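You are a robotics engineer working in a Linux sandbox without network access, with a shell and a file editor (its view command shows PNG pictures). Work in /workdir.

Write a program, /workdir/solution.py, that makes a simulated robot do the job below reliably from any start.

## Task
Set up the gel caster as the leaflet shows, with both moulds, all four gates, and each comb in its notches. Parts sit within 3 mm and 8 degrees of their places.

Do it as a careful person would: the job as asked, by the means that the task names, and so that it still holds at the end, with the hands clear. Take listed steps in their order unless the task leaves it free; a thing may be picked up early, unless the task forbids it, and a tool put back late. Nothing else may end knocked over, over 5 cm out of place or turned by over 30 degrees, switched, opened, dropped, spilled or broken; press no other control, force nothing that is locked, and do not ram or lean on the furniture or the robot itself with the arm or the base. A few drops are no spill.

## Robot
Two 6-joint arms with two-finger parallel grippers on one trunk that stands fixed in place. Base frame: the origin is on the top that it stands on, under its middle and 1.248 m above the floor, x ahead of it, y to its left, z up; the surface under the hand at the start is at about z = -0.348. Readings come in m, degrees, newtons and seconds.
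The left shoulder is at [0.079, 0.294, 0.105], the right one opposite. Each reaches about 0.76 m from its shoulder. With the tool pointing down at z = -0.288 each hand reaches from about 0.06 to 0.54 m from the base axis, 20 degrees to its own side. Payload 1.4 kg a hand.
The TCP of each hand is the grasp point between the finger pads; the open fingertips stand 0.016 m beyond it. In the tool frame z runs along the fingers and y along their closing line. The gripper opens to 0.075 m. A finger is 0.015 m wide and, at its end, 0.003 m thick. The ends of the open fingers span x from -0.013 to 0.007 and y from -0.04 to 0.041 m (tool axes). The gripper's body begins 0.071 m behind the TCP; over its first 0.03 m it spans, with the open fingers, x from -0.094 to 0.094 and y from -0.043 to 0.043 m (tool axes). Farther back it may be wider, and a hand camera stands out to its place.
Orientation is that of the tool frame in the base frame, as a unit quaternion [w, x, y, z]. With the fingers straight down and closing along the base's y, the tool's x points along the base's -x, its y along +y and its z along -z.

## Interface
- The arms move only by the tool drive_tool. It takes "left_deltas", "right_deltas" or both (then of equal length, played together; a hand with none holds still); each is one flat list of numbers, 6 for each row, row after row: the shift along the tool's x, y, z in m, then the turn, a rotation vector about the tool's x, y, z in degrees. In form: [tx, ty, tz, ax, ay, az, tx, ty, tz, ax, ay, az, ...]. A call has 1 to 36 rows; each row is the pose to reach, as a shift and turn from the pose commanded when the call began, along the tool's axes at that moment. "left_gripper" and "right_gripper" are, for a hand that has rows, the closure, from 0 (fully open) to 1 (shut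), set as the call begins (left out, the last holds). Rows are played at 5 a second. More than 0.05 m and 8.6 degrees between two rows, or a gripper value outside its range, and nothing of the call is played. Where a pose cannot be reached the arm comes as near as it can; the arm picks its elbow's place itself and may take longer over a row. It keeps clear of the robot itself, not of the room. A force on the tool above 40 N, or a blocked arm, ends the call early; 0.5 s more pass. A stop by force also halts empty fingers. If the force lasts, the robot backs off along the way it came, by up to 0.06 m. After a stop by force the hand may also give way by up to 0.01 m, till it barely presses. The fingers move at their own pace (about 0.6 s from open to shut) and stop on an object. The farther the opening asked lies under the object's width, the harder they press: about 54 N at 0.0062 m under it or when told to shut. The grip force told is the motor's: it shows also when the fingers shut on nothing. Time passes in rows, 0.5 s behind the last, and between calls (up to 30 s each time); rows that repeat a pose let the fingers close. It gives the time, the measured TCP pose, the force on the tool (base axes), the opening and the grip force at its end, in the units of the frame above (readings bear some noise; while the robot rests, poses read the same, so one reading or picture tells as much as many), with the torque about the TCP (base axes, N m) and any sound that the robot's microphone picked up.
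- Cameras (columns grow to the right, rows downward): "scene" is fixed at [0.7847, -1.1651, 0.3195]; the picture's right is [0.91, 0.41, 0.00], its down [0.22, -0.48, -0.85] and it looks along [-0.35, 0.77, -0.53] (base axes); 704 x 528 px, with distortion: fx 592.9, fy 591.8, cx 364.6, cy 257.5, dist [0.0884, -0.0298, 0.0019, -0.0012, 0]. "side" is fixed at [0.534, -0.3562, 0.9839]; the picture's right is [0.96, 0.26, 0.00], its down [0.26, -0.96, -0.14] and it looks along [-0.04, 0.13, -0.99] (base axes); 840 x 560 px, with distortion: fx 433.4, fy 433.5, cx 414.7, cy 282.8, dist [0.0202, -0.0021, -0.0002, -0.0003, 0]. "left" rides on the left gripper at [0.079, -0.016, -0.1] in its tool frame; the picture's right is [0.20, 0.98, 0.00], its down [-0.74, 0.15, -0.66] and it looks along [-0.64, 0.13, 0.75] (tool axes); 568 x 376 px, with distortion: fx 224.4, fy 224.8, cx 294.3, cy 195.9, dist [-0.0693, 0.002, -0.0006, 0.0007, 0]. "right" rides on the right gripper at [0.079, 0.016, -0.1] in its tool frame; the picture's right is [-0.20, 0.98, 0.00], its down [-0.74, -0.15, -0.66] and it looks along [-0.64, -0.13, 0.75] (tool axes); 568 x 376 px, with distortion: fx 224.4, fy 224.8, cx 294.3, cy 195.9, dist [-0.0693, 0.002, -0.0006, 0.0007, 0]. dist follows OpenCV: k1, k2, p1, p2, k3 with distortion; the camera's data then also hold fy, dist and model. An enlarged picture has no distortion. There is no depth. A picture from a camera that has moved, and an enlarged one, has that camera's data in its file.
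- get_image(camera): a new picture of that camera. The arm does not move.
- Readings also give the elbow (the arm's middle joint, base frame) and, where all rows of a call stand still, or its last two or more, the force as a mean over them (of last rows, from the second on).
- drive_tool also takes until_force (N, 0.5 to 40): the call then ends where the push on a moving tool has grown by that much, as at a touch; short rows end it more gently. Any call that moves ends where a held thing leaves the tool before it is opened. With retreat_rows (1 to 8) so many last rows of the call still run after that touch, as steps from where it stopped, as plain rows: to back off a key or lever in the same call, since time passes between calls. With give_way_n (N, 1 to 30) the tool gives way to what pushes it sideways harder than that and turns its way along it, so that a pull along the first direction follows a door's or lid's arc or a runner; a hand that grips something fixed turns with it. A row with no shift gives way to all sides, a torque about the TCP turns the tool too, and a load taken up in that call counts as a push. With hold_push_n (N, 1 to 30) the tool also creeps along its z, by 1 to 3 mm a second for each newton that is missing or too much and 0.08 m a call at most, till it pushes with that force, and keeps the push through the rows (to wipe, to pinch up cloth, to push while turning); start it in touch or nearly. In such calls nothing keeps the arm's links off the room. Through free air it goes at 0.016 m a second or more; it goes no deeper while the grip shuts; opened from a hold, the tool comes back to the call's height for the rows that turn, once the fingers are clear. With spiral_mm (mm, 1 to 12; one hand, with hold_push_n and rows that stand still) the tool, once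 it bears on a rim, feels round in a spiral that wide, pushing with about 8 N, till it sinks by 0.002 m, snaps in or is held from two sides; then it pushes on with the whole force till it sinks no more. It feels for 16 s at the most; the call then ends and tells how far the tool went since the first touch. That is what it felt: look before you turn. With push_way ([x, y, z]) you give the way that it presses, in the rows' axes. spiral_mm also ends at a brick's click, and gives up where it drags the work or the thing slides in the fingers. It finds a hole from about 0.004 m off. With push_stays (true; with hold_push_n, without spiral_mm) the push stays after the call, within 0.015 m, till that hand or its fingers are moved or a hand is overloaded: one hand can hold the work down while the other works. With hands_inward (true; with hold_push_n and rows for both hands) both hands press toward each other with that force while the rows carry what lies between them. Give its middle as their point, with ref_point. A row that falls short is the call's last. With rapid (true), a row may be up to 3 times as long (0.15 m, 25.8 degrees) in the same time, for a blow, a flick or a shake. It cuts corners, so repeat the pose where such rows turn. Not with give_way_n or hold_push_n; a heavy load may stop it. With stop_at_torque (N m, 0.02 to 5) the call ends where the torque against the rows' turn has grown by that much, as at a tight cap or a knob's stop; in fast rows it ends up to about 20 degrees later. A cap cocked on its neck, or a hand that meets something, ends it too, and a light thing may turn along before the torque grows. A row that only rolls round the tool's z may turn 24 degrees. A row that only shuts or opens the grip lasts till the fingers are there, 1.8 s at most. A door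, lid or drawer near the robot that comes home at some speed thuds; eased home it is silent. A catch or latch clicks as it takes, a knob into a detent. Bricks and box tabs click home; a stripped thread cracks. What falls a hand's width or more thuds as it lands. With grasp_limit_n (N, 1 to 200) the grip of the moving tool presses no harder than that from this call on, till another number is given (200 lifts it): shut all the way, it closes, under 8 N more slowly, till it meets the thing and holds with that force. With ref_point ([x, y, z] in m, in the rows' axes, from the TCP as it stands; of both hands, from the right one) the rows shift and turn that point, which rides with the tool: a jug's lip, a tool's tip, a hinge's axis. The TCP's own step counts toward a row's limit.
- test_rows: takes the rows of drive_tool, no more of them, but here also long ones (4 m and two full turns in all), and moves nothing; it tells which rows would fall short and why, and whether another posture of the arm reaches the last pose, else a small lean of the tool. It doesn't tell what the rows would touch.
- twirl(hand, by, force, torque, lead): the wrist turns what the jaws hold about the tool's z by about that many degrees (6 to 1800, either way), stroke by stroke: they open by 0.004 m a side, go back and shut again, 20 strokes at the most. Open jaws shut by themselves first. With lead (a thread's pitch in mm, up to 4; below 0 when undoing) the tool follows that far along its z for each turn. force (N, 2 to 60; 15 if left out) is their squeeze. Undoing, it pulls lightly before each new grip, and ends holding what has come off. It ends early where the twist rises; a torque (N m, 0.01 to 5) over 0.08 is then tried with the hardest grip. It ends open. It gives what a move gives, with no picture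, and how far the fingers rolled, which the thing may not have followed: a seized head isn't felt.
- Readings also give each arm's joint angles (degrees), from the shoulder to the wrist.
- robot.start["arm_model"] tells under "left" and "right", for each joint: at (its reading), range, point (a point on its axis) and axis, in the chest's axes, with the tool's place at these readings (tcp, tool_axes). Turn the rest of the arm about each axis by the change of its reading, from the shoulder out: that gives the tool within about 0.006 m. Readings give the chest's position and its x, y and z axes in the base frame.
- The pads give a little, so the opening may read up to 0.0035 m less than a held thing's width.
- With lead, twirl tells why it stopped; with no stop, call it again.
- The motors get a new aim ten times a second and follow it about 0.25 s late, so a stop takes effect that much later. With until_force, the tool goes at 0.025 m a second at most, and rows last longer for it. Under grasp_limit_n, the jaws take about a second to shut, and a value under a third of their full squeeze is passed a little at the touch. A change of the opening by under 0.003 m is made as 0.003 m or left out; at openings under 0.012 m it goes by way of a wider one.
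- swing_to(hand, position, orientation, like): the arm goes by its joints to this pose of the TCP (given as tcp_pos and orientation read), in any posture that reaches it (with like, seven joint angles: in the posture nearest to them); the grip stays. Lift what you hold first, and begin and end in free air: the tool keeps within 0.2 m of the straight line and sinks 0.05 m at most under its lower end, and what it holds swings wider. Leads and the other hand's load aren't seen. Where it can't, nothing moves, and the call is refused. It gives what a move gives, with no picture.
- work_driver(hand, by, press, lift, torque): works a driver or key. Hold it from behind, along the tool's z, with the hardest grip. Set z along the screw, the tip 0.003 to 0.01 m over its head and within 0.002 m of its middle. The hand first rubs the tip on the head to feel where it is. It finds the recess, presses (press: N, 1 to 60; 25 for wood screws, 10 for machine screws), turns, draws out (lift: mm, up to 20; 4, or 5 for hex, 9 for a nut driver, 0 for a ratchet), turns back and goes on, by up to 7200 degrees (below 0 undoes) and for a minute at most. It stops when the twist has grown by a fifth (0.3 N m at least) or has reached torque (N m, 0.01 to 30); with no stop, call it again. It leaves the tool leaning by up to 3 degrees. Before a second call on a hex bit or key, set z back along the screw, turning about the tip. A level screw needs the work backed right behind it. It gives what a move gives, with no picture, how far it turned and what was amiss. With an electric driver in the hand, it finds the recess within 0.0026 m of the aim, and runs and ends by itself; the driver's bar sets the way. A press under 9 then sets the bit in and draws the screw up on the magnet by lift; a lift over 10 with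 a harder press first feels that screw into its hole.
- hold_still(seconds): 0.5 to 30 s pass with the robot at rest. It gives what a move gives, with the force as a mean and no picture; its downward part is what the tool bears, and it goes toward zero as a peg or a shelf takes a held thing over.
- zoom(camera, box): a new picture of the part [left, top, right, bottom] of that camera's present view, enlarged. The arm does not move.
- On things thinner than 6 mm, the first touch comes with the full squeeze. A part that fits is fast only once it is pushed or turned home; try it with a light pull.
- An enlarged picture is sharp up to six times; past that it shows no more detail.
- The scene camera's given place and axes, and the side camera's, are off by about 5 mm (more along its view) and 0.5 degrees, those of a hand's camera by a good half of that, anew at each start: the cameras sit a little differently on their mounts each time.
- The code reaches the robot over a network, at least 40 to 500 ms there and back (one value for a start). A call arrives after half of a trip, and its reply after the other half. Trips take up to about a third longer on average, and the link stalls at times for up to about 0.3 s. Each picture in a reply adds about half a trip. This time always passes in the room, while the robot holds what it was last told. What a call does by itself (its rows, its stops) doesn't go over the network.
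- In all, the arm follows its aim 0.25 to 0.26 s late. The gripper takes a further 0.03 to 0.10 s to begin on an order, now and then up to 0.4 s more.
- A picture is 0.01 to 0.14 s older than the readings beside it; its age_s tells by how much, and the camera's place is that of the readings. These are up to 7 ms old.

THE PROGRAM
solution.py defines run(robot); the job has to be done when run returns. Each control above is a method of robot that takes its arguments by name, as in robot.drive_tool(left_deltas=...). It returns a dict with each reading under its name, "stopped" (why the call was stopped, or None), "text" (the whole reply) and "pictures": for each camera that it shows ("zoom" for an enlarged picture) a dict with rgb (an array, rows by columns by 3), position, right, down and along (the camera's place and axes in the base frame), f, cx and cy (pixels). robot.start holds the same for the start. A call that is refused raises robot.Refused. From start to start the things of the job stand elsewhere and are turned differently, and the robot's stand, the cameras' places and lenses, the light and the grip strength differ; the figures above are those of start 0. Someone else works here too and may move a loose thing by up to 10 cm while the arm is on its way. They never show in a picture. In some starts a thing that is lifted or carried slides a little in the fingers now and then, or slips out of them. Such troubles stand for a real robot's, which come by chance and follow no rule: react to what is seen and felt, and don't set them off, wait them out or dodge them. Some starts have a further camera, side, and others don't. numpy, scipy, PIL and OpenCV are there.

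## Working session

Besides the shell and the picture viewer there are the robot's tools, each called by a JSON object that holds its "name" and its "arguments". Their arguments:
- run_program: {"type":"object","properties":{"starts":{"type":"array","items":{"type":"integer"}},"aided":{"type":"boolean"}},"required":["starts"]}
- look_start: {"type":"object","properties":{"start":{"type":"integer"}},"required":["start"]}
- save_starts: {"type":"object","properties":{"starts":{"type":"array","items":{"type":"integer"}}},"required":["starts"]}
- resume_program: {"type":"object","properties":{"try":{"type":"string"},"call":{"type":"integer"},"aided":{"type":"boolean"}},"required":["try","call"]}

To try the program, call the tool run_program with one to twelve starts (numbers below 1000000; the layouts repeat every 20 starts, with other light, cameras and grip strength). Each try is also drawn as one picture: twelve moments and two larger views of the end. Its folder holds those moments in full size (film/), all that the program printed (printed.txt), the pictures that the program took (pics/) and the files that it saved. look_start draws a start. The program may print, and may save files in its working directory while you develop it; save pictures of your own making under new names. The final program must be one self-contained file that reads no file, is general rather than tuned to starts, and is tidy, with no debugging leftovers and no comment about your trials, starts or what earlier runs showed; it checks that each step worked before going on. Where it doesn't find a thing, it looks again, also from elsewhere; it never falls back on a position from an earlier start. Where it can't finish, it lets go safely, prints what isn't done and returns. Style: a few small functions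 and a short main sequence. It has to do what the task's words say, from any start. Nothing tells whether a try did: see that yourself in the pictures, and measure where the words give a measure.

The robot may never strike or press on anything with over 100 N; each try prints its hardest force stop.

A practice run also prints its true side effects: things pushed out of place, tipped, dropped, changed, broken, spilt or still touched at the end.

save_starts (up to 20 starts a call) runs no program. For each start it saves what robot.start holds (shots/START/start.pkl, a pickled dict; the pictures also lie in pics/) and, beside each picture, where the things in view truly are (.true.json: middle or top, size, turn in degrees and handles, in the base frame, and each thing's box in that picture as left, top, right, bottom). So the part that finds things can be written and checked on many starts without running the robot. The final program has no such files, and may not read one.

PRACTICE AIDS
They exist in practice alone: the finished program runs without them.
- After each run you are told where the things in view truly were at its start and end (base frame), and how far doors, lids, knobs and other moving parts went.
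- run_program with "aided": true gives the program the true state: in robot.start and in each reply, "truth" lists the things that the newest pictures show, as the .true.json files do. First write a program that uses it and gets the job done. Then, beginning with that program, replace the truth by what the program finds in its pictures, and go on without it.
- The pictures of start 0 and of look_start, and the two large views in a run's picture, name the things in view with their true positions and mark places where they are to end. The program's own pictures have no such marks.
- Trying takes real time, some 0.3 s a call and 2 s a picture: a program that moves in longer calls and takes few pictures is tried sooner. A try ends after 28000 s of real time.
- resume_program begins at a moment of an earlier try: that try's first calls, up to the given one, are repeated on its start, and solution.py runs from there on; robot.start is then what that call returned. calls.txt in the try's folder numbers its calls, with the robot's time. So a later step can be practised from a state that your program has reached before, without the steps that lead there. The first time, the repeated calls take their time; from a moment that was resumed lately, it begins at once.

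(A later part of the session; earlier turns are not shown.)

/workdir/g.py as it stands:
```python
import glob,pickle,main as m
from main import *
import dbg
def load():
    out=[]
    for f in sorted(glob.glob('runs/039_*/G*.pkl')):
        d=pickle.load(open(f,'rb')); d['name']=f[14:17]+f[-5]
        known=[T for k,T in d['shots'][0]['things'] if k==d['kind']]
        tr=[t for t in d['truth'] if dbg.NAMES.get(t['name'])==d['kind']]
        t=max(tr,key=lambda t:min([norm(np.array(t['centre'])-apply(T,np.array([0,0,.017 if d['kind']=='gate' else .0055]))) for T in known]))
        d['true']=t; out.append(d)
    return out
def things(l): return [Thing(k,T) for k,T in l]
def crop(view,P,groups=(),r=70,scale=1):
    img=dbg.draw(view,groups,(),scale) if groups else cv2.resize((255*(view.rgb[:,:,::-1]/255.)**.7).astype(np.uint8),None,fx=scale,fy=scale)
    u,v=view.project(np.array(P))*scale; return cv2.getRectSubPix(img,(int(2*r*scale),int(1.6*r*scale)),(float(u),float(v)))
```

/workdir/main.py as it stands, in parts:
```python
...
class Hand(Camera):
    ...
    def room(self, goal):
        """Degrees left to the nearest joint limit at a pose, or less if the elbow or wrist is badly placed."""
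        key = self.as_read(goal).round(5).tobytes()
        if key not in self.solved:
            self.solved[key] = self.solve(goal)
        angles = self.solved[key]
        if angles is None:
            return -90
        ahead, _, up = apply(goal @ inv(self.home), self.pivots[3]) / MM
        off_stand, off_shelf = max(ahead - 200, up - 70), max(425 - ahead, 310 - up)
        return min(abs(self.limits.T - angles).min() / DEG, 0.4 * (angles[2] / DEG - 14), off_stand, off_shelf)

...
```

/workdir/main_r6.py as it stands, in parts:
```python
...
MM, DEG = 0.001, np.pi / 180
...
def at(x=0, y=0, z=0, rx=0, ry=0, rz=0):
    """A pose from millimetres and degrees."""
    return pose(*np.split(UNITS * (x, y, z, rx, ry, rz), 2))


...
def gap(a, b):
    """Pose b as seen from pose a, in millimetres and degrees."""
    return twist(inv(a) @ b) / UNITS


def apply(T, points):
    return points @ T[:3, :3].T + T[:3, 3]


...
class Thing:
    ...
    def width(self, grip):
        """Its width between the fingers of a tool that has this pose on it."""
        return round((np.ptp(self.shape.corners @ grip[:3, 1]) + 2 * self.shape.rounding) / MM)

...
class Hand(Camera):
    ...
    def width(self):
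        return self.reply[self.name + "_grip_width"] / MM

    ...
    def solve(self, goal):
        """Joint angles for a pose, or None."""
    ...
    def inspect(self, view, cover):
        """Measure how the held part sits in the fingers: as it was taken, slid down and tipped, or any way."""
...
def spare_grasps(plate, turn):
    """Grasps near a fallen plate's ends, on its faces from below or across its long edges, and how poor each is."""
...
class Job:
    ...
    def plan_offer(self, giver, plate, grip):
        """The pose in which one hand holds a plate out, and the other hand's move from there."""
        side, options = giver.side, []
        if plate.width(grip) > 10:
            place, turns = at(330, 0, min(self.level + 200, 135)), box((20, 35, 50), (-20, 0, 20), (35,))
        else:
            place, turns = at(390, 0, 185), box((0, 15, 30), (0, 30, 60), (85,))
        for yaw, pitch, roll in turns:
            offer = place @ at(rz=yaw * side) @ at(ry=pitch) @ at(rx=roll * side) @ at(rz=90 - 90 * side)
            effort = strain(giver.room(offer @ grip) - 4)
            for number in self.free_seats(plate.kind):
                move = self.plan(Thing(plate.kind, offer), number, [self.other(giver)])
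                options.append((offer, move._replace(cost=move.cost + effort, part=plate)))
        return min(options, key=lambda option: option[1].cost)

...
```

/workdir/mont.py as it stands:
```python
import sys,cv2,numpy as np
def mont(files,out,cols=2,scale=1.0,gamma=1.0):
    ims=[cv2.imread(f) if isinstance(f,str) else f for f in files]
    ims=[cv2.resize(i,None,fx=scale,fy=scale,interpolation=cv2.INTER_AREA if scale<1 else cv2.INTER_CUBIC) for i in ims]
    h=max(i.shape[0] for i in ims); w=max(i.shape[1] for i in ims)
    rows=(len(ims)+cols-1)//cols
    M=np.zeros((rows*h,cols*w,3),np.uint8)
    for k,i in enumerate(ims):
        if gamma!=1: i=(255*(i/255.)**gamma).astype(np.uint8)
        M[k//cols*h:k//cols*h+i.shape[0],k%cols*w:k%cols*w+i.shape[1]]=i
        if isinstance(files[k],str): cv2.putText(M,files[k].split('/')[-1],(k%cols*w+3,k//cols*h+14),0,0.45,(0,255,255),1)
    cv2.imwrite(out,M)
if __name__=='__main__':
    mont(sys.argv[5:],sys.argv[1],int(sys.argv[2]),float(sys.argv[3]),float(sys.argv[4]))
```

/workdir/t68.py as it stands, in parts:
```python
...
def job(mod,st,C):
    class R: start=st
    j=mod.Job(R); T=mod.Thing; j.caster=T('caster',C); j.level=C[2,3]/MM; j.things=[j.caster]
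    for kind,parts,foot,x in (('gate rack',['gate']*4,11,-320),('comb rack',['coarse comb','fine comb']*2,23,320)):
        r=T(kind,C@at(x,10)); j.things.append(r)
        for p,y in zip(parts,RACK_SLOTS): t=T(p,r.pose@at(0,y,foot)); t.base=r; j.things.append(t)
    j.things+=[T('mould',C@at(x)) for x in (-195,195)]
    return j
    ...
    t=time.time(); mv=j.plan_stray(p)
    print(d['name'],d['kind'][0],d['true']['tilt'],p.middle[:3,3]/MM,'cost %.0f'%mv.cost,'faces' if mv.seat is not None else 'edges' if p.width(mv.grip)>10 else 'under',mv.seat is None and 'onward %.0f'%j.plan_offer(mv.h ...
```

{"name": "run_program", "arguments": {"starts": [784,789,794,799,780,782,786,791]}}

```text
start 784: the program ran to its end; ended at 663 s after 352 calls; force stops 0; side effects: none; picture: runs/043_start784/film.png
truly, at the start (base frame, m): gel mould middle [0.297, 0.105, 0.019], turned -90.0 degrees; casting gate middle [0.241, 0.23, 0.032], turned -90.0 degrees; coarse comb middle [0.241, -0.41, 0.033], turned -90.0 degrees; casting gate middle [0.285, 0.23, 0.032], turned -90.0 degrees; fine comb middle [0.285, -0.41, 0.033], turned -90.0 degrees; gel mould middle [0.297, -0.285, 0.019], turned -90.0 degrees; casting gate middle [0.329, 0.23, 0.032], turned -90.0 degrees; fine comb middle [0.373, -0.41, 0.033], turned -90.0 degrees; casting gate middle [0.373, 0.23, 0.032], turned -90.0 degrees; coarse comb middle [0.329, -0.41, 0.033], turned -90.0 degrees; gate holder middle [0.307, 0.23, 0.014], turned -90.0 degrees; comb holder middle [0.307, -0.41, 0.02], turned -90.0 degrees; gel caster middle [0.288, -0.09, 0.023], turned -90.0 degrees; gel kit tray middle [0.307, -0.09, 0.006], turned -90.0 degrees; leaflet middle [0.26, 0.607, 0.133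], turned -68.0 degrees; foil cap middle [0.615, 0.175, 0.166], turned 95.0 degrees
truly, at the end (base frame, m): gel mould middle [0.298, -0.033, 0.033], turned -90.0 degrees; casting gate middle [0.244, -0.033, 0.038], turned -90.0 degrees; coarse comb middle [0.242, -0.41, 0.033], turned -90.0 degrees; casting gate middle [0.351, -0.033, 0.038], turned -90.0 degrees; fine comb middle [0.286, -0.41, 0.033], turned -90.0 degrees; gel mould middle [0.297, -0.146, 0.033], turned -90.0 degrees; casting gate middle [0.243, -0.146, 0.038], turned 90.0 degrees; fine comb middle [0.374, -0.41, 0.033], turned -90.0 degrees; casting gate middle [0.35, -0.147, 0.038], turned -90.0 degrees; coarse comb middle [0.284, -0.259, 0.007], turned -90.0 degrees; comb holder middle [0.308, -0.41, 0.02], turned -90.0 degrees; gate holder middle [0.312, 0.23, 0.014], turned -89.0 degrees; foil cap middle [0.615, 0.175, 0.166], turned 95.0 degrees; conical flask middle [0.615, 0.175, 0.088], turned 95.0 degrees; gel caster middle [0.288, -0.09, 0.023], turned -90.0 degrees; gel kit tray middle [0.307, -0.09, 0.006], turned -90.0 degrees
truly, parts that move: film box flap turns from 0 (shut) to 120 (open) degrees: 16 at the start, 16 to 16 on the way, 16 at the end
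INJECT gate # 103
 F1 6.7/7 L34 plan 39 l edges [-125   -6   10] [0.2, 1.0, 0.0]
  swing 0.79 [ 3  0  0 -1  0 -4]
 PASSED # 152
INJECT coarse comb # 308
 F2 6.8/7 L114 plan 49 r edges [170 -18   0] [0.0, 1.0, -0.1]
GAVE UP the right hand does not get where it should F 2 L 119
Stopped: the right hand does not get where it should.
Not in place: coarse comb, fine comb, fine comb, coarse comb
notes ['#343 right hand out of reach, approached as far as', '#344 right hand out of reach, approached as far as', '#345 right hand out of reach, approached as far as', '#346 right hand out of reach, approached as far as']
looks 119 min score 0.64 median 0.75 real 1140 cpu 196
press 0

start 789: the program ran to its end; ended at 715 s after 365 calls; force stops 0; side effects: none; picture: runs/043_start789/film.png
truly, at the start (base frame, m): gel mould middle [0.297, 0.205, 0.019], turned -90.0 degrees; casting gate middle [0.241, 0.33, 0.032], turned -90.0 degrees; coarse comb middle [0.241, -0.31, 0.033], turned -90.0 degrees; casting gate middle [0.285, 0.33, 0.032], turned -90.0 degrees; fine comb middle [0.285, -0.31, 0.033], turned -90.0 degrees; gel mould middle [0.297, -0.185, 0.019], turned -90.0 degrees; casting gate middle [0.329, 0.33, 0.032], turned -90.0 degrees; fine comb middle [0.373, -0.31, 0.033], turned -90.0 degrees; casting gate middle [0.373, 0.33, 0.032], turned -90.0 degrees; coarse comb middle [0.329, -0.31, 0.033], turned -90.0 degrees; comb holder middle [0.307, -0.31, 0.02], turned -90.0 degrees; gate holder middle [0.307, 0.33, 0.014], turned -90.0 degrees; foil cap middle [0.615, 0.275, 0.166], turned 95.0 degrees; gel caster middle [0.288, 0.01, 0.023], turned -90.0 degrees; gel kit tray middle [0.307, 0.01, 0.006], turned -90.0 degrees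; conical flask middle [0.615, 0.275, 0.088], turned 95.0 degrees
truly, at the end (base frame, m): gel mould middle [0.297, 0.067, 0.033], turned -90.0 degrees; casting gate middle [0.243, -0.047, 0.038], turned -90.0 degrees; coarse comb middle [0.243, -0.31, 0.033], turned -90.0 degrees; casting gate middle [0.35, 0.067, 0.038], turned -90.0 degrees; fine comb middle [0.287, -0.31, 0.033], turned -90.0 degrees; gel mould middle [0.297, -0.046, 0.033], turned -90.0 degrees; casting gate middle [0.244, 0.067, 0.038], turned -90.0 degrees; fine comb middle [0.33, -0.208, 0.027], turned 87.0 degrees; casting gate middle [0.35, -0.045, 0.038], turned -90.0 degrees; coarse comb middle [0.33, 0.067, 0.046], turned -90.0 degrees; comb holder middle [0.309, -0.31, 0.02], turned -90.0 degrees; gel caster middle [0.288, 0.01, 0.023], turned -90.0 degrees; gel kit tray middle [0.307, 0.01, 0.006], turned -90.0 degrees; gate holder middle [0.312, 0.33, 0.014], turned -89.0 degrees; foil cap middle [0.615, 0.275, 0.166], turned 95.0 degrees; conical flask middle [0.615, 0.275, 0.088], turned 95.0 degrees
truly, parts that move: film box flap turns from 0 (shut) to 120 (open) degrees: 16 at the start, 16 to 16 on the way, 16 at the end
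INJECT gate # 146
 F1 7.2/7 L48 plan 36 l edges [-195   28    0] [-0.0, 1.0, 0.1]
  swing 0.80 [-1  0  0  0  2  2]
 PASSED # 199
INJECT fine comb # 319
 F2 4.7/7 L115 plan 52 r under [218  34  10] [-0.0, 0.0, -1.0]
  swing 0.72 [-1  0  1  0  0  0]
GAVE UP the left hand does not get where it should F 2 L 118
Stopped: the left hand does not get where it should.
Not in place: fine comb, fine comb, coarse comb
notes ['#355  19 (left hand): the arm was blocked (forearm', '#356 the left forearm leant on something, up to 15', '#357 the left forearm leant on something, up to 4 ', '#358 the left forearm leant on something, up to 5 ', '#359 the left forearm leant on something, up to 7 ', '#360 left hand out of reach, approached as far as ']
looks 118 min score 0.00 median 0.76 real 1180 cpu 214
press 43

start 794: the program ran to its end; ended at 901 s after 467 calls; force stops 0; side effects: none; picture: runs/043_start794/film.png
truly, at the start (base frame, m): gel mould middle [0.353, -0.105, -0.329], turned 90.0 degrees; casting gate middle [0.409, -0.23, -0.316], turned 90.0 degrees; coarse comb middle [0.409, 0.41, -0.315], turned 90.0 degrees; casting gate middle [0.365, -0.23, -0.316], turned 90.0 degrees; fine comb middle [0.365, 0.41, -0.315], turned 90.0 degrees; gel mould middle [0.353, 0.285, -0.329], turned 90.0 degrees; casting gate middle [0.321, -0.23, -0.316], turned 90.0 degrees; fine comb middle [0.277, 0.41, -0.315], turned 90.0 degrees; casting gate middle [0.277, -0.23, -0.316], turned 90.0 degrees; coarse comb middle [0.321, 0.41, -0.315], turned 90.0 degrees; foil cap middle [0.035, -0.175, -0.182], turned -85.0 degrees
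truly, at the end (base frame, m): gel mould middle [0.353, 0.034, -0.315], turned 90.0 degrees; casting gate middle [0.407, 0.035, -0.31], turned 90.0 degrees; coarse comb middle [0.258, 0.12, -0.341], turned 93.0 degrees; casting gate middle [0.3, 0.035, -0.31], turned -90.0 degrees; fine comb middle [0.365, 0.41, -0.315], turned 90.0 degrees; gel mould middle [0.353, 0.146, -0.315], turned 90.0 degrees; casting gate middle [0.3, 0.146, -0.31], turned 90.0 degrees; fine comb middle [0.277, 0.41, -0.315], turned 90.0 degrees; casting gate middle [0.407, 0.146, -0.31], turned 90.0 degrees; coarse comb middle [0.321, 0.41, -0.315], turned 90.0 degrees; foil cap middle [0.035, -0.175, -0.182], turned -85.0 degrees; remote control middle [-0.02, -0.465, 0.01], turned -98.0 degrees; gate holder middle [0.344, -0.23, -0.334], turned 90.0 degrees; comb holder middle [0.342, 0.41, -0.328], turned 90.0 degrees
truly, parts that move: film box flap turns from 0 (shut) to 120 (open) degrees: 16 at the start, 16 to 16 on the way, 16 at the end; rear unit fourth drawer slides from 0 (shut) to 300 (open) mm: 0 at the start, 0 to 0 on the way, 0 at the end
INJECT gate # 181
 F1 7.6/7 L60 plan 36 r edges [-177  -31    1] [0.0, 1.0, 0.1]
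  swing 0.83 [ 1  0 -1 -1 -4  0]
  swing 0.83 [ 2  1 -1  0 -4  0]
  swing 0.84 [ 2  1 -1  0 -3  0]
 F2 7.5/7 L106 plan 36 r edges [-178  -34    0] [-0.1, 1.0, 0.1]
  swing 0.69 [-3  0  0 -1 10  5]
  swing 0.80 [-3  0  1 -2  1  4]
  swing 0.81 [-3  0  1 -1  0  4]
 F3 7.5/7 L124 plan 47 r edges [-180  -28    0] [-0.0, 1.0, 0.1]
  swing 0.86 [-1  0  0  1  0  0]
 PASSED # 380
INJECT coarse comb # 446
GAVE UP a coarse comb has fallen where the fingers cannot take it F 4 L 167
Stopped: a coarse comb has fallen where the fingers cannot take it.
Not in place: coarse comb, fine comb, fine comb, coarse comb
notes []
looks 167 min score 0.30 median 0.76 real 1509 cpu 332
press 0

start 799: the program ran to its end; ended at 719 s after 417 calls; force stops 0; side effects: none; picture: runs/043_start799/film.png
truly, at the start (base frame, m): gel mould middle [0.297, 0.205, 0.019], turned -90.0 degrees; casting gate middle [0.241, 0.33, 0.032], turned -90.0 degrees; coarse comb middle [0.241, -0.31, 0.033], turned -90.0 degrees; casting gate middle [0.285, 0.33, 0.032], turned -90.0 degrees; fine comb middle [0.285, -0.31, 0.033], turned -90.0 degrees; gel mould middle [0.297, -0.185, 0.019], turned -90.0 degrees; casting gate middle [0.329, 0.33, 0.032], turned -90.0 degrees; fine comb middle [0.373, -0.31, 0.033], turned -90.0 degrees; casting gate middle [0.373, 0.33, 0.032], turned -90.0 degrees; coarse comb middle [0.329, -0.31, 0.033], turned -90.0 degrees; comb holder middle [0.307, -0.31, 0.02], turned -90.0 degrees; gate holder middle [0.307, 0.33, 0.014], turned -90.0 degrees; foil cap middle [0.615, 0.275, 0.166], turned 95.0 degrees; gel caster middle [0.288, 0.01, 0.023], turned -90.0 degrees; gel kit tray middle [0.307, 0.01, 0.006], turned -90.0 degrees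; conical flask middle [0.615, 0.275, 0.088], turned 95.0 degrees
truly, at the end (base frame, m): gel mould middle [0.297, 0.066, 0.033], turned -90.0 degrees; casting gate middle [0.243, 0.067, 0.038], turned -90.0 degrees; coarse comb middle [0.297, -0.046, 0.046], turned -90.0 degrees; casting gate middle [0.243, -0.045, 0.038], turned -90.0 degrees; fine comb middle [0.306, -0.252, 0.044], turned 85.0 degrees; gel mould middle [0.297, -0.046, 0.033], turned -90.0 degrees; casting gate middle [0.35, -0.045, 0.038], turned -90.0 degrees; fine comb middle [0.296, 0.066, 0.046], turned -90.0 degrees; casting gate middle [0.35, 0.067, 0.038], turned -90.0 degrees; coarse comb middle [0.328, 0.065, 0.046], turned -90.0 degrees; comb holder middle [0.312, -0.31, 0.02], turned -90.0 degrees; gate holder middle [0.31, 0.33, 0.014], turned -89.0 degrees; foil cap middle [0.615, 0.275, 0.166], turned 95.0 degrees; conical flask middle [0.615, 0.275, 0.088], turned 95.0 degrees; gel caster middle [0.288, 0.01, 0.023], turned -90.0 degrees; gel kit tray middle [0.307, 0.01, 0.006], turned -90.0 degrees
truly, parts that move: film box flap turns from 0 (shut) to 120 (open) degrees: 16 at the start, 16 to 16 on the way, 16 at the end; rear unit fourth drawer slides from 0 (shut) to 300 (open) mm: 0 at the start, 0 to 0 on the way, 0 at the end
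INJECT gate # 185
 F1 5.9/7 L64 plan 17 l faces [-134   62   24] [0.2, 0.0, 1.0]
INJECT fine comb # 277
 F2 3.8/7 L103 plan 51 r under [255  40  10] [0.1, 0.0, -1.0]
  swing 0.72 [ 0  0  0  0 -1  0]
 PASSED # 335
INJECT fine comb # 397
GAVE UP a fine comb has fallen where the fingers cannot take it F 3 L 154
The gel caster is set up.
notes []
looks 154 min score 0.00 median 0.77 real 1212 cpu 245
press 0

start 780: the program ran to its end; ended at 603 s after 324 calls; force stops 0; side effects: none; picture: runs/043_start780/film.png
truly, at the start (base frame, m): gel mould middle [0.353, -0.155, -0.329], turned 90.0 degrees; casting gate middle [0.409, -0.28, -0.316], turned 90.0 degrees; coarse comb middle [0.409, 0.36, -0.315], turned 90.0 degrees; casting gate middle [0.365, -0.28, -0.316], turned 90.0 degrees; fine comb middle [0.365, 0.36, -0.315], turned 90.0 degrees; gel mould middle [0.353, 0.235, -0.329], turned 90.0 degrees; casting gate middle [0.321, -0.28, -0.316], turned 90.0 degrees; fine comb middle [0.277, 0.36, -0.315], turned 90.0 degrees; casting gate middle [0.277, -0.28, -0.316], turned 90.0 degrees; coarse comb middle [0.321, 0.36, -0.315], turned 90.0 degrees; foil cap middle [0.035, -0.225, -0.182], turned -85.0 degrees
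truly, at the end (base frame, m): gel mould middle [0.353, -0.017, -0.315], turned 90.0 degrees; casting gate middle [0.299, -0.017, -0.31], turned 90.0 degrees; coarse comb middle [0.408, 0.36, -0.315], turned 90.0 degrees; casting gate middle [0.3, 0.096, -0.31], turned 90.0 degrees; fine comb middle [0.374, 0.055, -0.305], turned 96.0 degrees; gel mould middle [0.353, 0.096, -0.315], turned 90.0 degrees; casting gate middle [0.406, 0.095, -0.31], turned 90.0 degrees; fine comb middle [0.276, 0.36, -0.315], turned 90.0 degrees; casting gate middle [0.407, -0.016, -0.31], turned 89.0 degrees; coarse comb middle [0.32, 0.36, -0.315], turned 90.0 degrees; foil cap middle [0.035, -0.225, -0.182], turned -85.0 degrees; remote control middle [-0.02, -0.515, 0.01], turned -98.0 degrees; comb holder middle [0.342, 0.36, -0.328], turned 90.0 degrees; gate holder middle [0.34, -0.28, -0.334], turned 90.0 degrees
truly, parts that move: film box flap turns from 0 (shut) to 120 (open) degrees: 16 at the start, 16 to 16 on the way, 16 at the end; rear unit fourth drawer slides from 0 (shut) to 300 (open) mm: 0 at the start, 0 to 0 on the way, 0 at the end
INJECT gate # 138
 F1 5.2/7 L47 plan 3 r faces [-63 -13  53] [-0.4, 0.0, 0.9]
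INJECT fine comb # 304
GAVE UP a fine comb has fallen where the fingers cannot take it F 2 L 111
Stopped: a fine comb has fallen where the fingers cannot take it.
Not in place: coarse comb, fine comb, fine comb, coarse comb
notes []
looks 111 min score 0.49 median 0.75 real 1025 cpu 176
press 0

start 782: the program ran to its end; ended at 1040 s after 557 calls; force stops 0; side effects: none; picture: runs/043_start782/film.png
truly, at the start (base frame, m): gel mould middle [0.353, -0.105, -0.329], turned 90.0 degrees; casting gate middle [0.409, -0.23, -0.316], turned 90.0 degrees; coarse comb middle [0.409, 0.41, -0.315], turned 90.0 degrees; casting gate middle [0.365, -0.23, -0.316], turned 90.0 degrees; fine comb middle [0.365, 0.41, -0.315], turned 90.0 degrees; gel mould middle [0.353, 0.285, -0.329], turned 90.0 degrees; casting gate middle [0.321, -0.23, -0.316], turned 90.0 degrees; fine comb middle [0.277, 0.41, -0.315], turned 90.0 degrees; casting gate middle [0.277, -0.23, -0.316], turned 90.0 degrees; coarse comb middle [0.321, 0.41, -0.315], turned 90.0 degrees
truly, at the end (base frame, m): gel mould middle [0.353, 0.035, -0.315], turned 90.0 degrees; casting gate middle [0.407, 0.147, -0.31], turned 90.0 degrees; coarse comb middle [0.321, 0.035, -0.302], turned 90.0 degrees; casting gate middle [0.407, 0.034, -0.31], turned 90.0 degrees; fine comb middle [0.353, 0.036, -0.302], turned 90.0 degrees; gel mould middle [0.354, 0.146, -0.315], turned 90.0 degrees; casting gate middle [0.3, 0.147, -0.31], turned 90.0 degrees; fine comb middle [0.322, 0.147, -0.302], turned 90.0 degrees; casting gate middle [0.3, 0.034, -0.31], turned 90.0 degrees; coarse comb middle [0.354, 0.15, -0.302], turned 90.0 degrees; remote control middle [-0.02,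 -0.465, 0.01], turned -98.0 degrees; comb holder middle [0.343, 0.41, -0.328], turned 90.0 degrees; gate holder middle [0.342, -0.231, -0.334], turned 90.0 degrees
truly, parts that move: film box flap turns from 0 (shut) to 120 (open) degrees: 16 at the start, 16 to 16 on the way, 16 at the end; rear unit fourth drawer slides from 0 (shut) to 300 (open) mm: 0 at the start, 0 to 0 on the way, 0 at the end
INJECT gate # 213
 F1 5.0/7 L75 plan 4 r faces [-155   66   16] [0.0, 0.0, 1.0]
INJECT coarse comb # 330
 F2 6.5/7 L121 plan 39 l edges [-46   0  41] [0.5, 0.9, 0.0]
  swing 0.75 [ 0  0  0 -2  1  0]
 PASSED # 377
INJECT coarse comb # 440
 F3 7.0/7 L167 plan 51 l edges [ 60 -17  53] [0.0, 1.0, 0.2]
  swing 0.80 [ 4  0  1  2 -2  1]
 PASSED # 497
The gel caster is set up.
notes []
looks 215 min score 0.00 median 0.74 real 1741 cpu 382
press 0

start 786: the program ran to its end; ended at 1338 s after 654 calls; force stops 0; side effects: none; picture: runs/043_start786/film.png
truly, at the start (base frame, m): gel mould middle [0.353, -0.255, -0.329], turned 90.0 degrees; casting gate middle [0.409, -0.38, -0.316], turned 90.0 degrees; coarse comb middle [0.409, 0.26, -0.315], turned 90.0 degrees; casting gate middle [0.365, -0.38, -0.316], turned 90.0 degrees; fine comb middle [0.365, 0.26, -0.315], turned 90.0 degrees; gel mould middle [0.353, 0.135, -0.329], turned 90.0 degrees; casting gate middle [0.321, -0.38, -0.316], turned 90.0 degrees; fine comb middle [0.277, 0.26, -0.315], turned 90.0 degrees; casting gate middle [0.277, -0.38, -0.316], turned 90.0 degrees; coarse comb middle [0.321, 0.26, -0.315], turned 90.0 degrees; foil cap middle [0.035, -0.325, -0.182], turned -85.0 degrees
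truly, at the end (base frame, m): gel mould middle [0.353, -0.117, -0.315], turned 91.0 degrees; casting gate middle [0.406, -0.116, -0.31], turned 91.0 degrees; coarse comb middle [0.351, -0.005, -0.302], turned 91.0 degrees; casting gate middle [0.405, -0.003, -0.31], turned 91.0 degrees; fine comb middle [0.353, -0.117, -0.302], turned 91.0 degrees; gel mould middle [0.351, -0.005, -0.315], turned 91.0 degrees; casting gate middle [0.299, -0.118, -0.31], turned 91.0 degrees; fine comb middle [0.319, -0.004, -0.302], turned -89.0 degrees; casting gate middle [0.298, -0.006, -0.31], turned 91.0 degrees; coarse comb middle [0.321, -0.118, -0.302], turned 91.0 degrees; foil cap middle [0.035, -0.325, -0.182], turned -85.0 degrees; remote control middle [-0.02, -0.615, 0.01], turned -98.0 degrees; comb holder middle [0.346, 0.26, -0.328], turned 90.0 degrees; gate holder middle [0.343, -0.381, -0.334], turned 90.0 degrees
truly, parts that move: film box flap turns from 0 (shut) to 120 (open) degrees: 16 at the start, 16 to 16 on the way, 16 at the end; rear unit fourth drawer slides from 0 (shut) to 300 (open) mm: 0 at the start, 0 to 0 on the way, 0 at the end
INJECT gate # 200
 F1 6.3/7 L72 plan 35 l edges [ 64 120   0] [0.0, 1.0, 0.0]
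 F2 6.5/7 L82 plan 48 l edges [ 65 120   1] [0.0, 1.0, 0.1]
  swing 0.83 [ 0  0  0 -1 -1  2]
 PASSED # 283
INJECT fine comb # 347
 F3 5.8/7 L128 plan 43 r edges [ 6  8 40] [0.4, 0.9, 0.3]
  swing 0.76 [ 1  0 -1 -2  0  4]
 PASSED # 404
INJECT coarse comb # 472
 F4 7.0/7 L185 plan 47 r edges [-10  13  54] [-0.4, 0.8, 0.5]
  swing 0.70 [ 2  0  0  2 -3 -3]
  swing 0.71 [ 2  0  1  1 -3 -3]
 PASSED # 557
The gel caster is set up.
notes ['#77  5 (right hand): the held thing left the tool;', '#229  7 (left hand): the force on the tool changed']
looks 268 min score 0.46 median 0.72 real 2037 cpu 404
press 0

start 791: the program ran to its end; ended at 517 s after 292 calls; force stops 0; side effects: none; picture: runs/043_start791/film.png
truly, at the start (base frame, m): gel mould middle [0.403, -0.155, -0.329], turned 90.0 degrees; casting gate middle [0.459, -0.28, -0.316], turned 90.0 degrees; coarse comb middle [0.459, 0.36, -0.315], turned 90.0 degrees; casting gate middle [0.415, -0.28, -0.316], turned 90.0 degrees; fine comb middle [0.415, 0.36, -0.315], turned 90.0 degrees; gel mould middle [0.403, 0.235, -0.329], turned 90.0 degrees; casting gate middle [0.371, -0.28, -0.316], turned 90.0 degrees; fine comb middle [0.327, 0.36, -0.315], turned 90.0 degrees; casting gate middle [0.327, -0.28, -0.316], turned 90.0 degrees; coarse comb middle [0.371, 0.36, -0.315], turned 90.0 degrees; foil cap middle [0.085, -0.225, -0.182], turned -85.0 degrees; film box flap middle [0.006, 0.232, -0.211], turned to 16.0 degrees (shut 0.0, open 120.0)
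truly, at the end (base frame, m): gel mould middle [0.403, -0.016, -0.315], turned 90.0 degrees; casting gate middle [0.457, 0.096, -0.31], turned 90.0 degrees; coarse comb middle [0.459, 0.36, -0.315], turned 90.0 degrees; casting gate middle [0.318, -0.039, -0.335], turned 90.0 degrees; fine comb middle [0.415, 0.36, -0.315], turned 90.0 degrees; gel mould middle [0.403, 0.096, -0.315], turned 90.0 degrees; casting gate middle [0.456, -0.017, -0.31], turned 90.0 degrees; fine comb middle [0.327, 0.36, -0.315], turned 90.0 degrees; casting gate middle [0.349, 0.096, -0.31], turned 90.0 degrees; coarse comb middle [0.371, 0.36, -0.315], turned 90.0 degrees; foil cap middle [0.085, -0.225, -0.182], turned -85.0 degrees; remote control middle [0.03, -0.515, 0.01], turned -98.0 degrees; gate holder middle [0.395, -0.28, -0.334], turned 90.0 degrees
truly, parts that move: film box flap turns from 0 (shut) to 120 (open) degrees: 16 at the start, 16 to 16 on the way, 16 at the end
INJECT gate # 243
 F1 6.9/7 L87 plan 65 l edges [-79  84   8] [-0.0, 0.9, 0.4]
GAVE UP a gate has fallen where the fingers cannot take it F 2 L 102
Stopped: a gate has fallen where the fingers cannot take it.
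Not in place: gate, coarse comb, fine comb, fine comb, coarse comb
notes ['#273  7 (left hand): the force on the tool changed']
looks 102 min score 0.62 median 0.74 real 958 cpu 209
press 0
```

```bash
cd /workdir && cp main_v9.py solution.py && cmp main.py main_r6.py; grep -n "^PLACE\|^RELEASE\|PASSED\|INJECT\|JAM" runs/043_start782/log.txt | tail -16 | cut -c1-100; awk '/PASSED # 497/{f=1} f{print; n++} n>33{exit}' runs/043_start782/log.txt | grep -v "^ L" | cut -c1-130
```

```text
413:PLACE left [-56.0 32.0 36.0]
417:INJECT coarse comb # 330
418:RELEASE caster [-25.7 7.3 52.7 -2.8 2.4 -0.2]
482: PASSED # 377
483:PLACE right [-56.0 32.0 36.0]
502:RELEASE caster [1.0 0.1 0.1 -0.2 -0.4 0.2]
522:PLACE left [-56.0 0.0 36.0]
548:RELEASE caster [-1.6 -0.6 0.1 -0.2 0.4 0.0]
570:PLACE left [56.0 0.0 36.0]
574:INJECT coarse comb # 440
575:RELEASE caster [-20.7 -1.2 52.4 -0.1 2.0 -0.2]
656: PASSED # 497
657:PLACE right [56.0 0.0 36.0]
694:RELEASE caster [1.8 -0.2 1.4 -0.3 0.7 -0.2]
717:PLACE left [56.0 32.0 36.0]
741:RELEASE caster [-0.1 0.6 0.6 0.2 1.0 0.2]
 PASSED # 497
PLACE right [56.0 0.0 36.0]
   #498 t940 r rows 19 d [-2.7 58.1 177.0 1.5 18.8 -78.3] F [-1.9 -2.7 2.1] w 4.3 g 33  
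    held 0.63 [3.9 -1.8 63.0 -0.6 -4.9 1.2] slid [0.3 0.5 2.5 1.0 0.3 -0.4]
   #500 t946 r rows 9 d [16.7 1.2 30.3 -0.1 4.9 1.2] F [0.8 -0.8 1.1] w 4.3 g 32  
    refined 0.64 -> 0.70
    held 0.66 [3.6 -0.7 27.6 -1.6 -2.4 1.8] slid [2.2 0.0 3.4 -0.3 -2.0 0.0]
   #502 t950 r rows 8 d [2.2 0.2 -1.8 -0.7 2.4 2.3] F [-0.2 -0.6 1.2] w 4.3 g 33  
    held 0.68 [-3.1 1.2 27.5 1.6 2.2 -0.7] slid [-0.6 0.6 2.8 1.0 0.1 -0.6]
   #504 t953 r rows 9 d [-2.4 -0.4 -0.4 1.2 -2.1 -1.2] F [-0.7 0.0 0.1] w 4.3 g 32  
    held 0.64 [3.4 -2.0 30.0 -1.1 0.0 -0.2] slid [0.9 -0.0 2.3 0.2 -0.2 -0.6]
   #506 t956 r rows 8 d [3.7 1.5 0.2 -1.1 -0.0 0.3] F [-2.5 -4.0 1.4] w 4.3 g 33  
    held 0.68 [-1.8 0.4 28.6 0.7 0.3 -0.1] slid [-0.5 0.5 2.7 1.0 0.1 -0.7]
   #508 t959 r rows 8 d [-1.4 -0.1 0.6 0.6 -0.3 -0.4] F [-0.2 -0.2 1.5] w 4.3 g 33  
    held 0.64 [0.4 1.5 28.4 -0.8 -0.1 0.0] slid [0.7 -0.0 2.4 0.3 -0.1 -0.6]
   #510 t962 r rows 8 d [0.4 -1.7 -0.3 -0.7 0.1 0.3] F [-3.1 -2.9 1.9] w 4.3 g 32  
    held 0.69 [-0.7 -0.9 28.5 0.7 0.1 0.2] slid [-0.4 0.5 2.7 1.0 0.1 -0.6]
   #512 t964 r rows 4 d [2.5 0.5 7.7 0.3 -0.0 -0.1] F [-2.1 -2.8 1.3] w 4.3 g 33  
    held 0.70 [-0.8 -0.6 20.0 0.9 0.3 0.2] slid [-0.8 0.7 2.8 1.2 0.2 -0.5]
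   #514 t966 r rows 4 d [2.1 0.3 6.7 0.4 -0.1 -0.1] F [-0.6 -1.3 2.7] w 4.3 g 33  
    refined 0.68 -> 0.74
    held 0.69 [-2.1 2.4 11.5 -0.3 0.9 0.4] slid [0.8 0.1 2.6 0.1 -0.0 -0.3]
   #516 t970 r rows 4 d [1.1 -1.7 6.0 -0.0 -0.3 0.2] F [-2.1 -3.2 3.2] w 4.3 g 33  
    held 0.71 [0.1 0.7 5.8 -0.4 0.6 -0.1] slid [0.8 0.2 2.7 0.3 -0.1 -0.3]
```

```bash
cd /workdir && awk '/swing 0.72/{f=1} f{print; n++} n>8{exit}' runs/043_start789/log.txt | cut -c1-200
```

```text
  swing 0.72 [-1  0  1  0  0  0]
   #352 t682 r rows 2 d [-5.6 1.6 4.6 -0.0 -1.3 0.4] F [-1.7 -0.3 0.1] w 4.3 g 33  
   #353 t685 l rows 11 d [-1.1 -4.3 2.0 -0.6 -41.4 -0.3] F [1.0 0.4 0.7] w 23.4 g 0  
TAKE left fine comb
   #354 t686 l rows 2 d [0.0 0.0 0.0 -0.0 -0.0 -0.0] F [0.9 -0.8 1.4] w 23.4 g 0  
   #355 t691 l rows 26 d [-101.9 -260.0 8.8 48.6 77.4 -61.7] F [-4.5 -0.1 0.4] w 23.4 g 0 stopped in row 19 (left hand): the arm was blocked (forearm on something outside); the commanded pose is now t
GAVE UP the left hand does not get where it should F 2 L 118
   #356 t696 r rows 23 d [30.1 9.6 -250.0 -35.3 88.3 11.5] F [-1.9 -0.4 -0.4] w 4.3 g 33  the left forearm leant on something, up to 15 N hardest press of base, trunk or arm so far: 40 N
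   #357 t698 r rows 5 d [1.1 0.1 55.2 -0.2 0.7 0.4] F [-0.2 0.2 0.9] w 4.3 g 33  the left forearm leant on something, up to 4 N hardest press of base, trunk or arm so far: 40 N
```

```bash
cd /workdir && sed -n '690,701p' runs/043_start782/log.txt | cut -c1-130; tail -8 runs/043_start782/log.txt | cut -c1-120; n=$(sed -n '695,700p' runs/043_start782/log.txt | grep -o " L[0-9]*" | head -1 | tr -d ' '); python3 mont.py /tmp/a.jpg 2 0.8 1.0 runs/043_start782/$n.jpg runs/043_start782/L215.jpg
```

```text
   #518 t972 r rows 4 d [3.1 -0.8 7.6 -0.2 -0.2 0.1] F [-2.8 -5.4 7.6] w 4.3 g 33  
    refined 0.66 -> 0.71
 L202 #519 r caster sc 0.71 corr [4.0 3.4 -2.4] base [347.6 86.8 87.4]
    held 0.71 [1.8 -0.2 1.4 -0.3 0.7 -0.2] slid [1.0 0.2 2.8 0.2 0.0 -0.3]
RELEASE caster [1.8 -0.2 1.4 -0.3 0.7 -0.2]
   #520 t976 r rows 2 d [0.0 0.0 0.0 0.0 0.0 -0.0] F [0.7 -0.5 0.9] w 23.1 g 0  
   #521 t977 r rows 5 d [-10.5 0.9 -28.1 -0.0 -0.0 0.0] F [1.4 3.4 -1.9] w 23.1 g 0  
 L203 #522 r caster sc 0.69 corr [1.6 3.0 -2.6] base [349.0 87.6 87.2]
    measure 0.74 [0.9 0.5 0.3 1.8 0.3 -0.4] True
PICK left fine comb [274.9 411.3 -319.7] lean -5
   #523 t979 r rows 2 d [-5.0 0.5 -13.5 -0.0 -0.0 0.0] F [1.6 3.3 -2.6] w 23.1 g 0  
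   #524 t984 r rows 22 d [227.5 23.2 -455.0 17.6 19.4 86.1] F [-1.2 0.4 -1.0] w 23.1 g 0  
   #553 t1032 l rows 2 d [0.0 0.0 0.0 0.0 -0.0 -0.0] F [0.4 0.5 -0.9] w 23.5 g 0  
   #554 t1033 l rows 5 d [-2.4 -0.2 -28.8 0.0 -0.0 -0.0] F [0.2 -1.1 -1.9] w 23.5 g 0  
 L215 #555 l caster sc 0.69 corr [2.4 0.8 -1.1] base [354.0 90.5 89.9]
    measure 0.79 [-0.1 0.5 -0.1 0.8 0.4 0.2] True
   #556 t1035 l rows 2 d [-0.8 -0.0 -8.9 0.0 0.0 0.0] F [1.0 -0.7 -1.7] w 23.5 g 0  
   #557 t1040 l rows 21 d [228.7 -0.8 -370.5 -2.7 4.3 -89.4] F [-2.2 -1.0 -1.2] w 23.5 g 0  
notes []
looks 215 min score 0.00 median 0.74 real 1741 cpu 382
```

View /tmp/a.jpg

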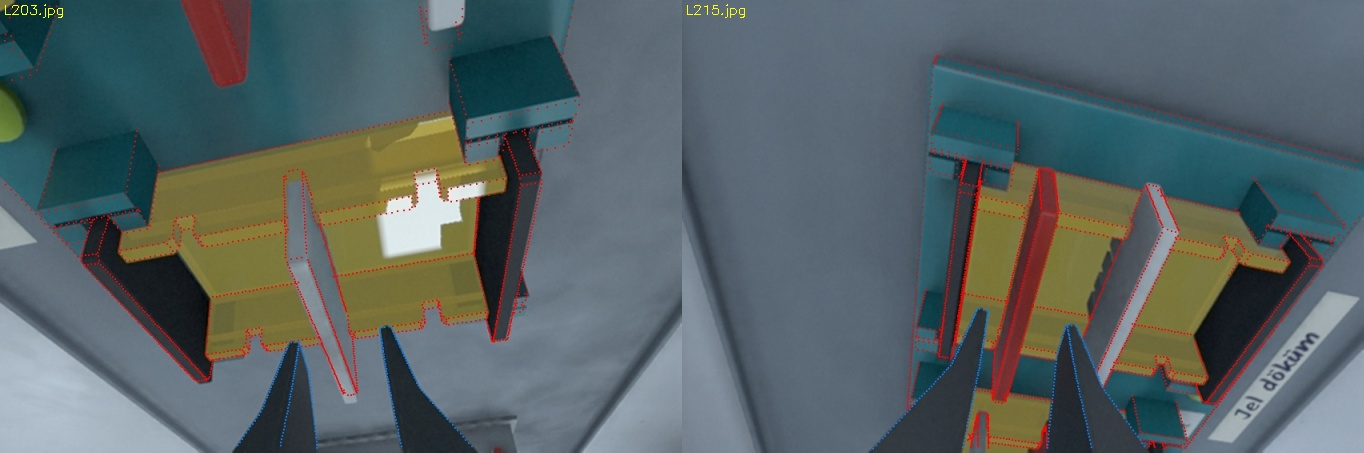

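```bash
cd /workdir && cat > t76.py <<'E'
from t68 import *
def links(h,T):
    a=h.solve(T)
    if a is None: return None
    turns = Rotation.from_rotvec(h.axes * (a - h.zero)[:, None]).as_matrix(); M=np.eye(4); P=[]
    for p,t in zip(h.pivots,turns):
        P.append(apply(M,p)/MM); M[:3]=M[:3]@np.r_[np.c_[t,p-t@p],[[0,0,0,1]]]
    return np.array(P)[2:5]
j=job(m,st,at(297,10,4,rz=-90)); h=j.hands[0]; P=at(320,330,154,ry=140)
for s in (.6,.7,.8,1): T=P@at(*np.array([-101.9,-260,8.8,48.6,77.4,-61.7])*s); print(s,T[:3,3]/MM,*links(h,T))
import inspect
src=inspect.getsource(m.Job.plan_offer)
for place in ('390, 0, 185','360, 0, 185','340, 0, 185','360, 0, 160','340, 0, 160'):
  ns={}; exec('if 1:\n'+src.replace('390, 0, 185',place),m.__dict__,ns); m.Job.plan_offer=ns['plan_offer']; out=[]
  for C in (at(297,10,4,rz=-90),at(353,40,-344,rz=90)):
    j=job(m,st,C); p=Thing('fine comb',at()); giver=j.hands[1]; taker=j.hands[0]
    for turn in (0,180):
        for grip,poor in spare_grasps(p,turn):
          if poor==20 and p.width(grip)<10:
            offer,mv=j.plan_offer(giver,p,grip); goal=offer@mv.grip@at(z=-55)
            P=at(320,C[1,3]/MM+320,max(j.level+150,100),ry=140); way=gap(P,goal)
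            W=[links(taker,P@at(*way*s)) for s in np.linspace(0,1,12)]+[links(giver,offer@grip)]
            w=max((l[1] for l in W if l is not None),key=lambda w:w[0])
            out.append('%.0f:%.0f/%.0f'%(mv.cost,w[0],w[2]))
  print(place,*out)
E
python3 t76.py
```

```text
0.6 [370. 174. 189.] [158. 298. 357.] [409. 295. 380.] [449. 294. 306.]
0.7 [379. 148. 195.] [182. 295. 349.] [434. 284. 362.] [468. 282. 285.]
0.8 [387. 122. 201.] [202. 289. 339.] [454. 269. 341.] [483. 267. 262.]
1 [404.  70. 213.] [226. 272. 323.] [473. 230. 295.] [501. 225. 216.]
390, 0, 185 21:380/287 35:380/287 21:428/307 16:357/312 20:382/283 34:382/283 20:429/302 10:383/298
360, 0, 185 31:352/286 42:352/286 20:445/284 15:332/311 30:353/283 41:353/283 19:446/301 9:359/298
340, 0, 185 37:332/286 45:332/286 20:426/306 15:315/333 36:334/303 45:334/303 19:427/301 9:342/298
360, 0, 160 60:352/264 78:352/264 27:445/259 20:399/284 57:367/127 77:353/260 26:446/278 18:359/278
340, 0, 160 69:332/263 84:332/263 29:426/283 20:426/283 65:347/128 84:334/283 29:427/278 15:342/278
```

```bash
cd /workdir && sed -i 's/max(425 - ahead, 310 - up)/max(425 - ahead, 200 - up)/' main.py && sed -i "s/^for place in .*/for place in ('390, 0, 185','375, 0, 185'):/; s/poor==20 and/poor<40 and/" t76.py && python3 t76.py | tail -2; grep -n "TAKE\|swing\| L[0-9]* .* gate sc\|PASSED\|w [0-9.]* g [1-9]" runs/043_start794/log.txt | awk '/swing 0.83/{f=1} f{print; n++} n>20{exit}' | cut -c1-140
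```

```text
390, 0, 185 30:350/159 16:349/159 50:398/152 44:327/224 32:323/226 52:341/156 26:357/312 70:327/224 16:357/312 16:357/312 70:327/224 16:357/312 30:350/159 15:349/159 49:398/152 44:327/224 31:347/273 51:341/156 25:359/303 70:327/224 15:359/303 15:359/303 70:327/224 15:359/303
375, 0, 185 30:335/159 16:334/159 43:383/152 43:335/276 36:308/226 51:335/276 29:344/311 68:335/276 15:344/311 15:344/311 66:335/276 15:344/311 29:336/272 11:334/159 43:383/152 43:336/272 30:333/273 50:336/272 23:371/298 68:336/272 10:371/298 10:371/298 66:336/272 10:371/298
250:  swing 0.83 [ 1  0 -1 -1 -4  0]
251:   #214 t333 r rows 3 d [-0.1 0.8 0.0 -0.1 -5.0 -0.5] F [-1.2 -0.6 1.9] w 33.2 g 22  
253:TAKE left gate
257: L65 #218 l gate sc 0.68 corr [14.7 -1.1 2.6] base [336.6 -24.4 156.8] hand [14.4 15.6 -77.6 1.3 0.6 -0.2]
258:   #219 t348 l rows 11 d [-13.2 -16.0 51.8 -1.3 -0.6 0.2] F [0.4 0.9 3.1] w 23.5 g 1  
260: L67 #220 l gate sc 0.50 corr [14.7 -1.1 2.6] base [336.6 -24.4 156.8] hand [4.2 -5.8 -30.5 1.0 1.2 -0.5]
263:   #223 t357 r rows 2 d [-0.7 3.6 0.3 -0.8 -0.1 0.9] F [-0.9 0.8 -1.3] w 33.2 g 22  
264:  swing 0.83 [ 2  1 -1  0 -4  0]
265:   #225 t358 r rows 2 d [1.0 -3.3 -0.7 0.6 0.5 -0.5] F [0.5 0.3 -2.0] w 33.2 g 22  
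267:TAKE left gate
271: L69 #229 l gate sc 0.75 corr [6.0 4.6 3.5] base [321.6 -13.3 159.4] hand [-0.9 4.7 -68.3 -4.3 4.4 -0.5]
274: L71 #231 l gate sc 0.77 corr [7.8 5.0 3.0] base [323.0 -16.2 159.0] hand [6.6 -1.0 -28.8 0.4 0.1 -0.3]
277: L73 #233 l gate sc 0.78 corr [8.7 5.2 3.1] base [322.8 -16.1 158.9] hand [-0.6 -1.8 -28.0 0.3 0.0 -0.4]
280: L75 #235 l gate sc 0.77 corr [10.7 6.3 3.1] base [323.5 -21.1 158.3] hand [7.2 5.0 -4.4 -1.7 0.5 -2.0]
283: L77 #237 l gate sc 0.78 corr [14.8 7.4 2.5] base [325.8 -25.3 157.1] hand [7.4 5.7 -3.7 -1.7 -0.7 -1.7]
286: L79 #239 l gate sc 0.77 corr [18.6 8.8 2.2] base [327.8 -28.9 156.1] hand [7.6 4.5 -4.4 -2.0 -0.2 -1.9]
289: L81 #241 l gate sc 0.76 corr [22.6 10.2 2.0] base [330.5 -33.1 155.0] hand [7.5 4.5 -4.2 -2.0 -0.0 -2.0]
292: L83 #243 l gate sc 0.74 corr [26.1 11.5 1.7] base [332.3 -37.1 154.0] hand [7.4 4.5 -4.0 -1.4 0.1 -2.0]
296:   #247 t398 r rows 2 d [1.5 -2.5 -1.6 0.5 0.5 -0.3] F [-0.3 0.5 -2.0] w 33.0 g 22  
297:  swing 0.84 [ 2  1 -1  0 -3  0]
298:   #249 t399 r rows 2 d [-1.5 2.3 0.4 0.0 -0.0 0.3] F [1.7 0.0 -0.8] w 33.0 g 21  
```

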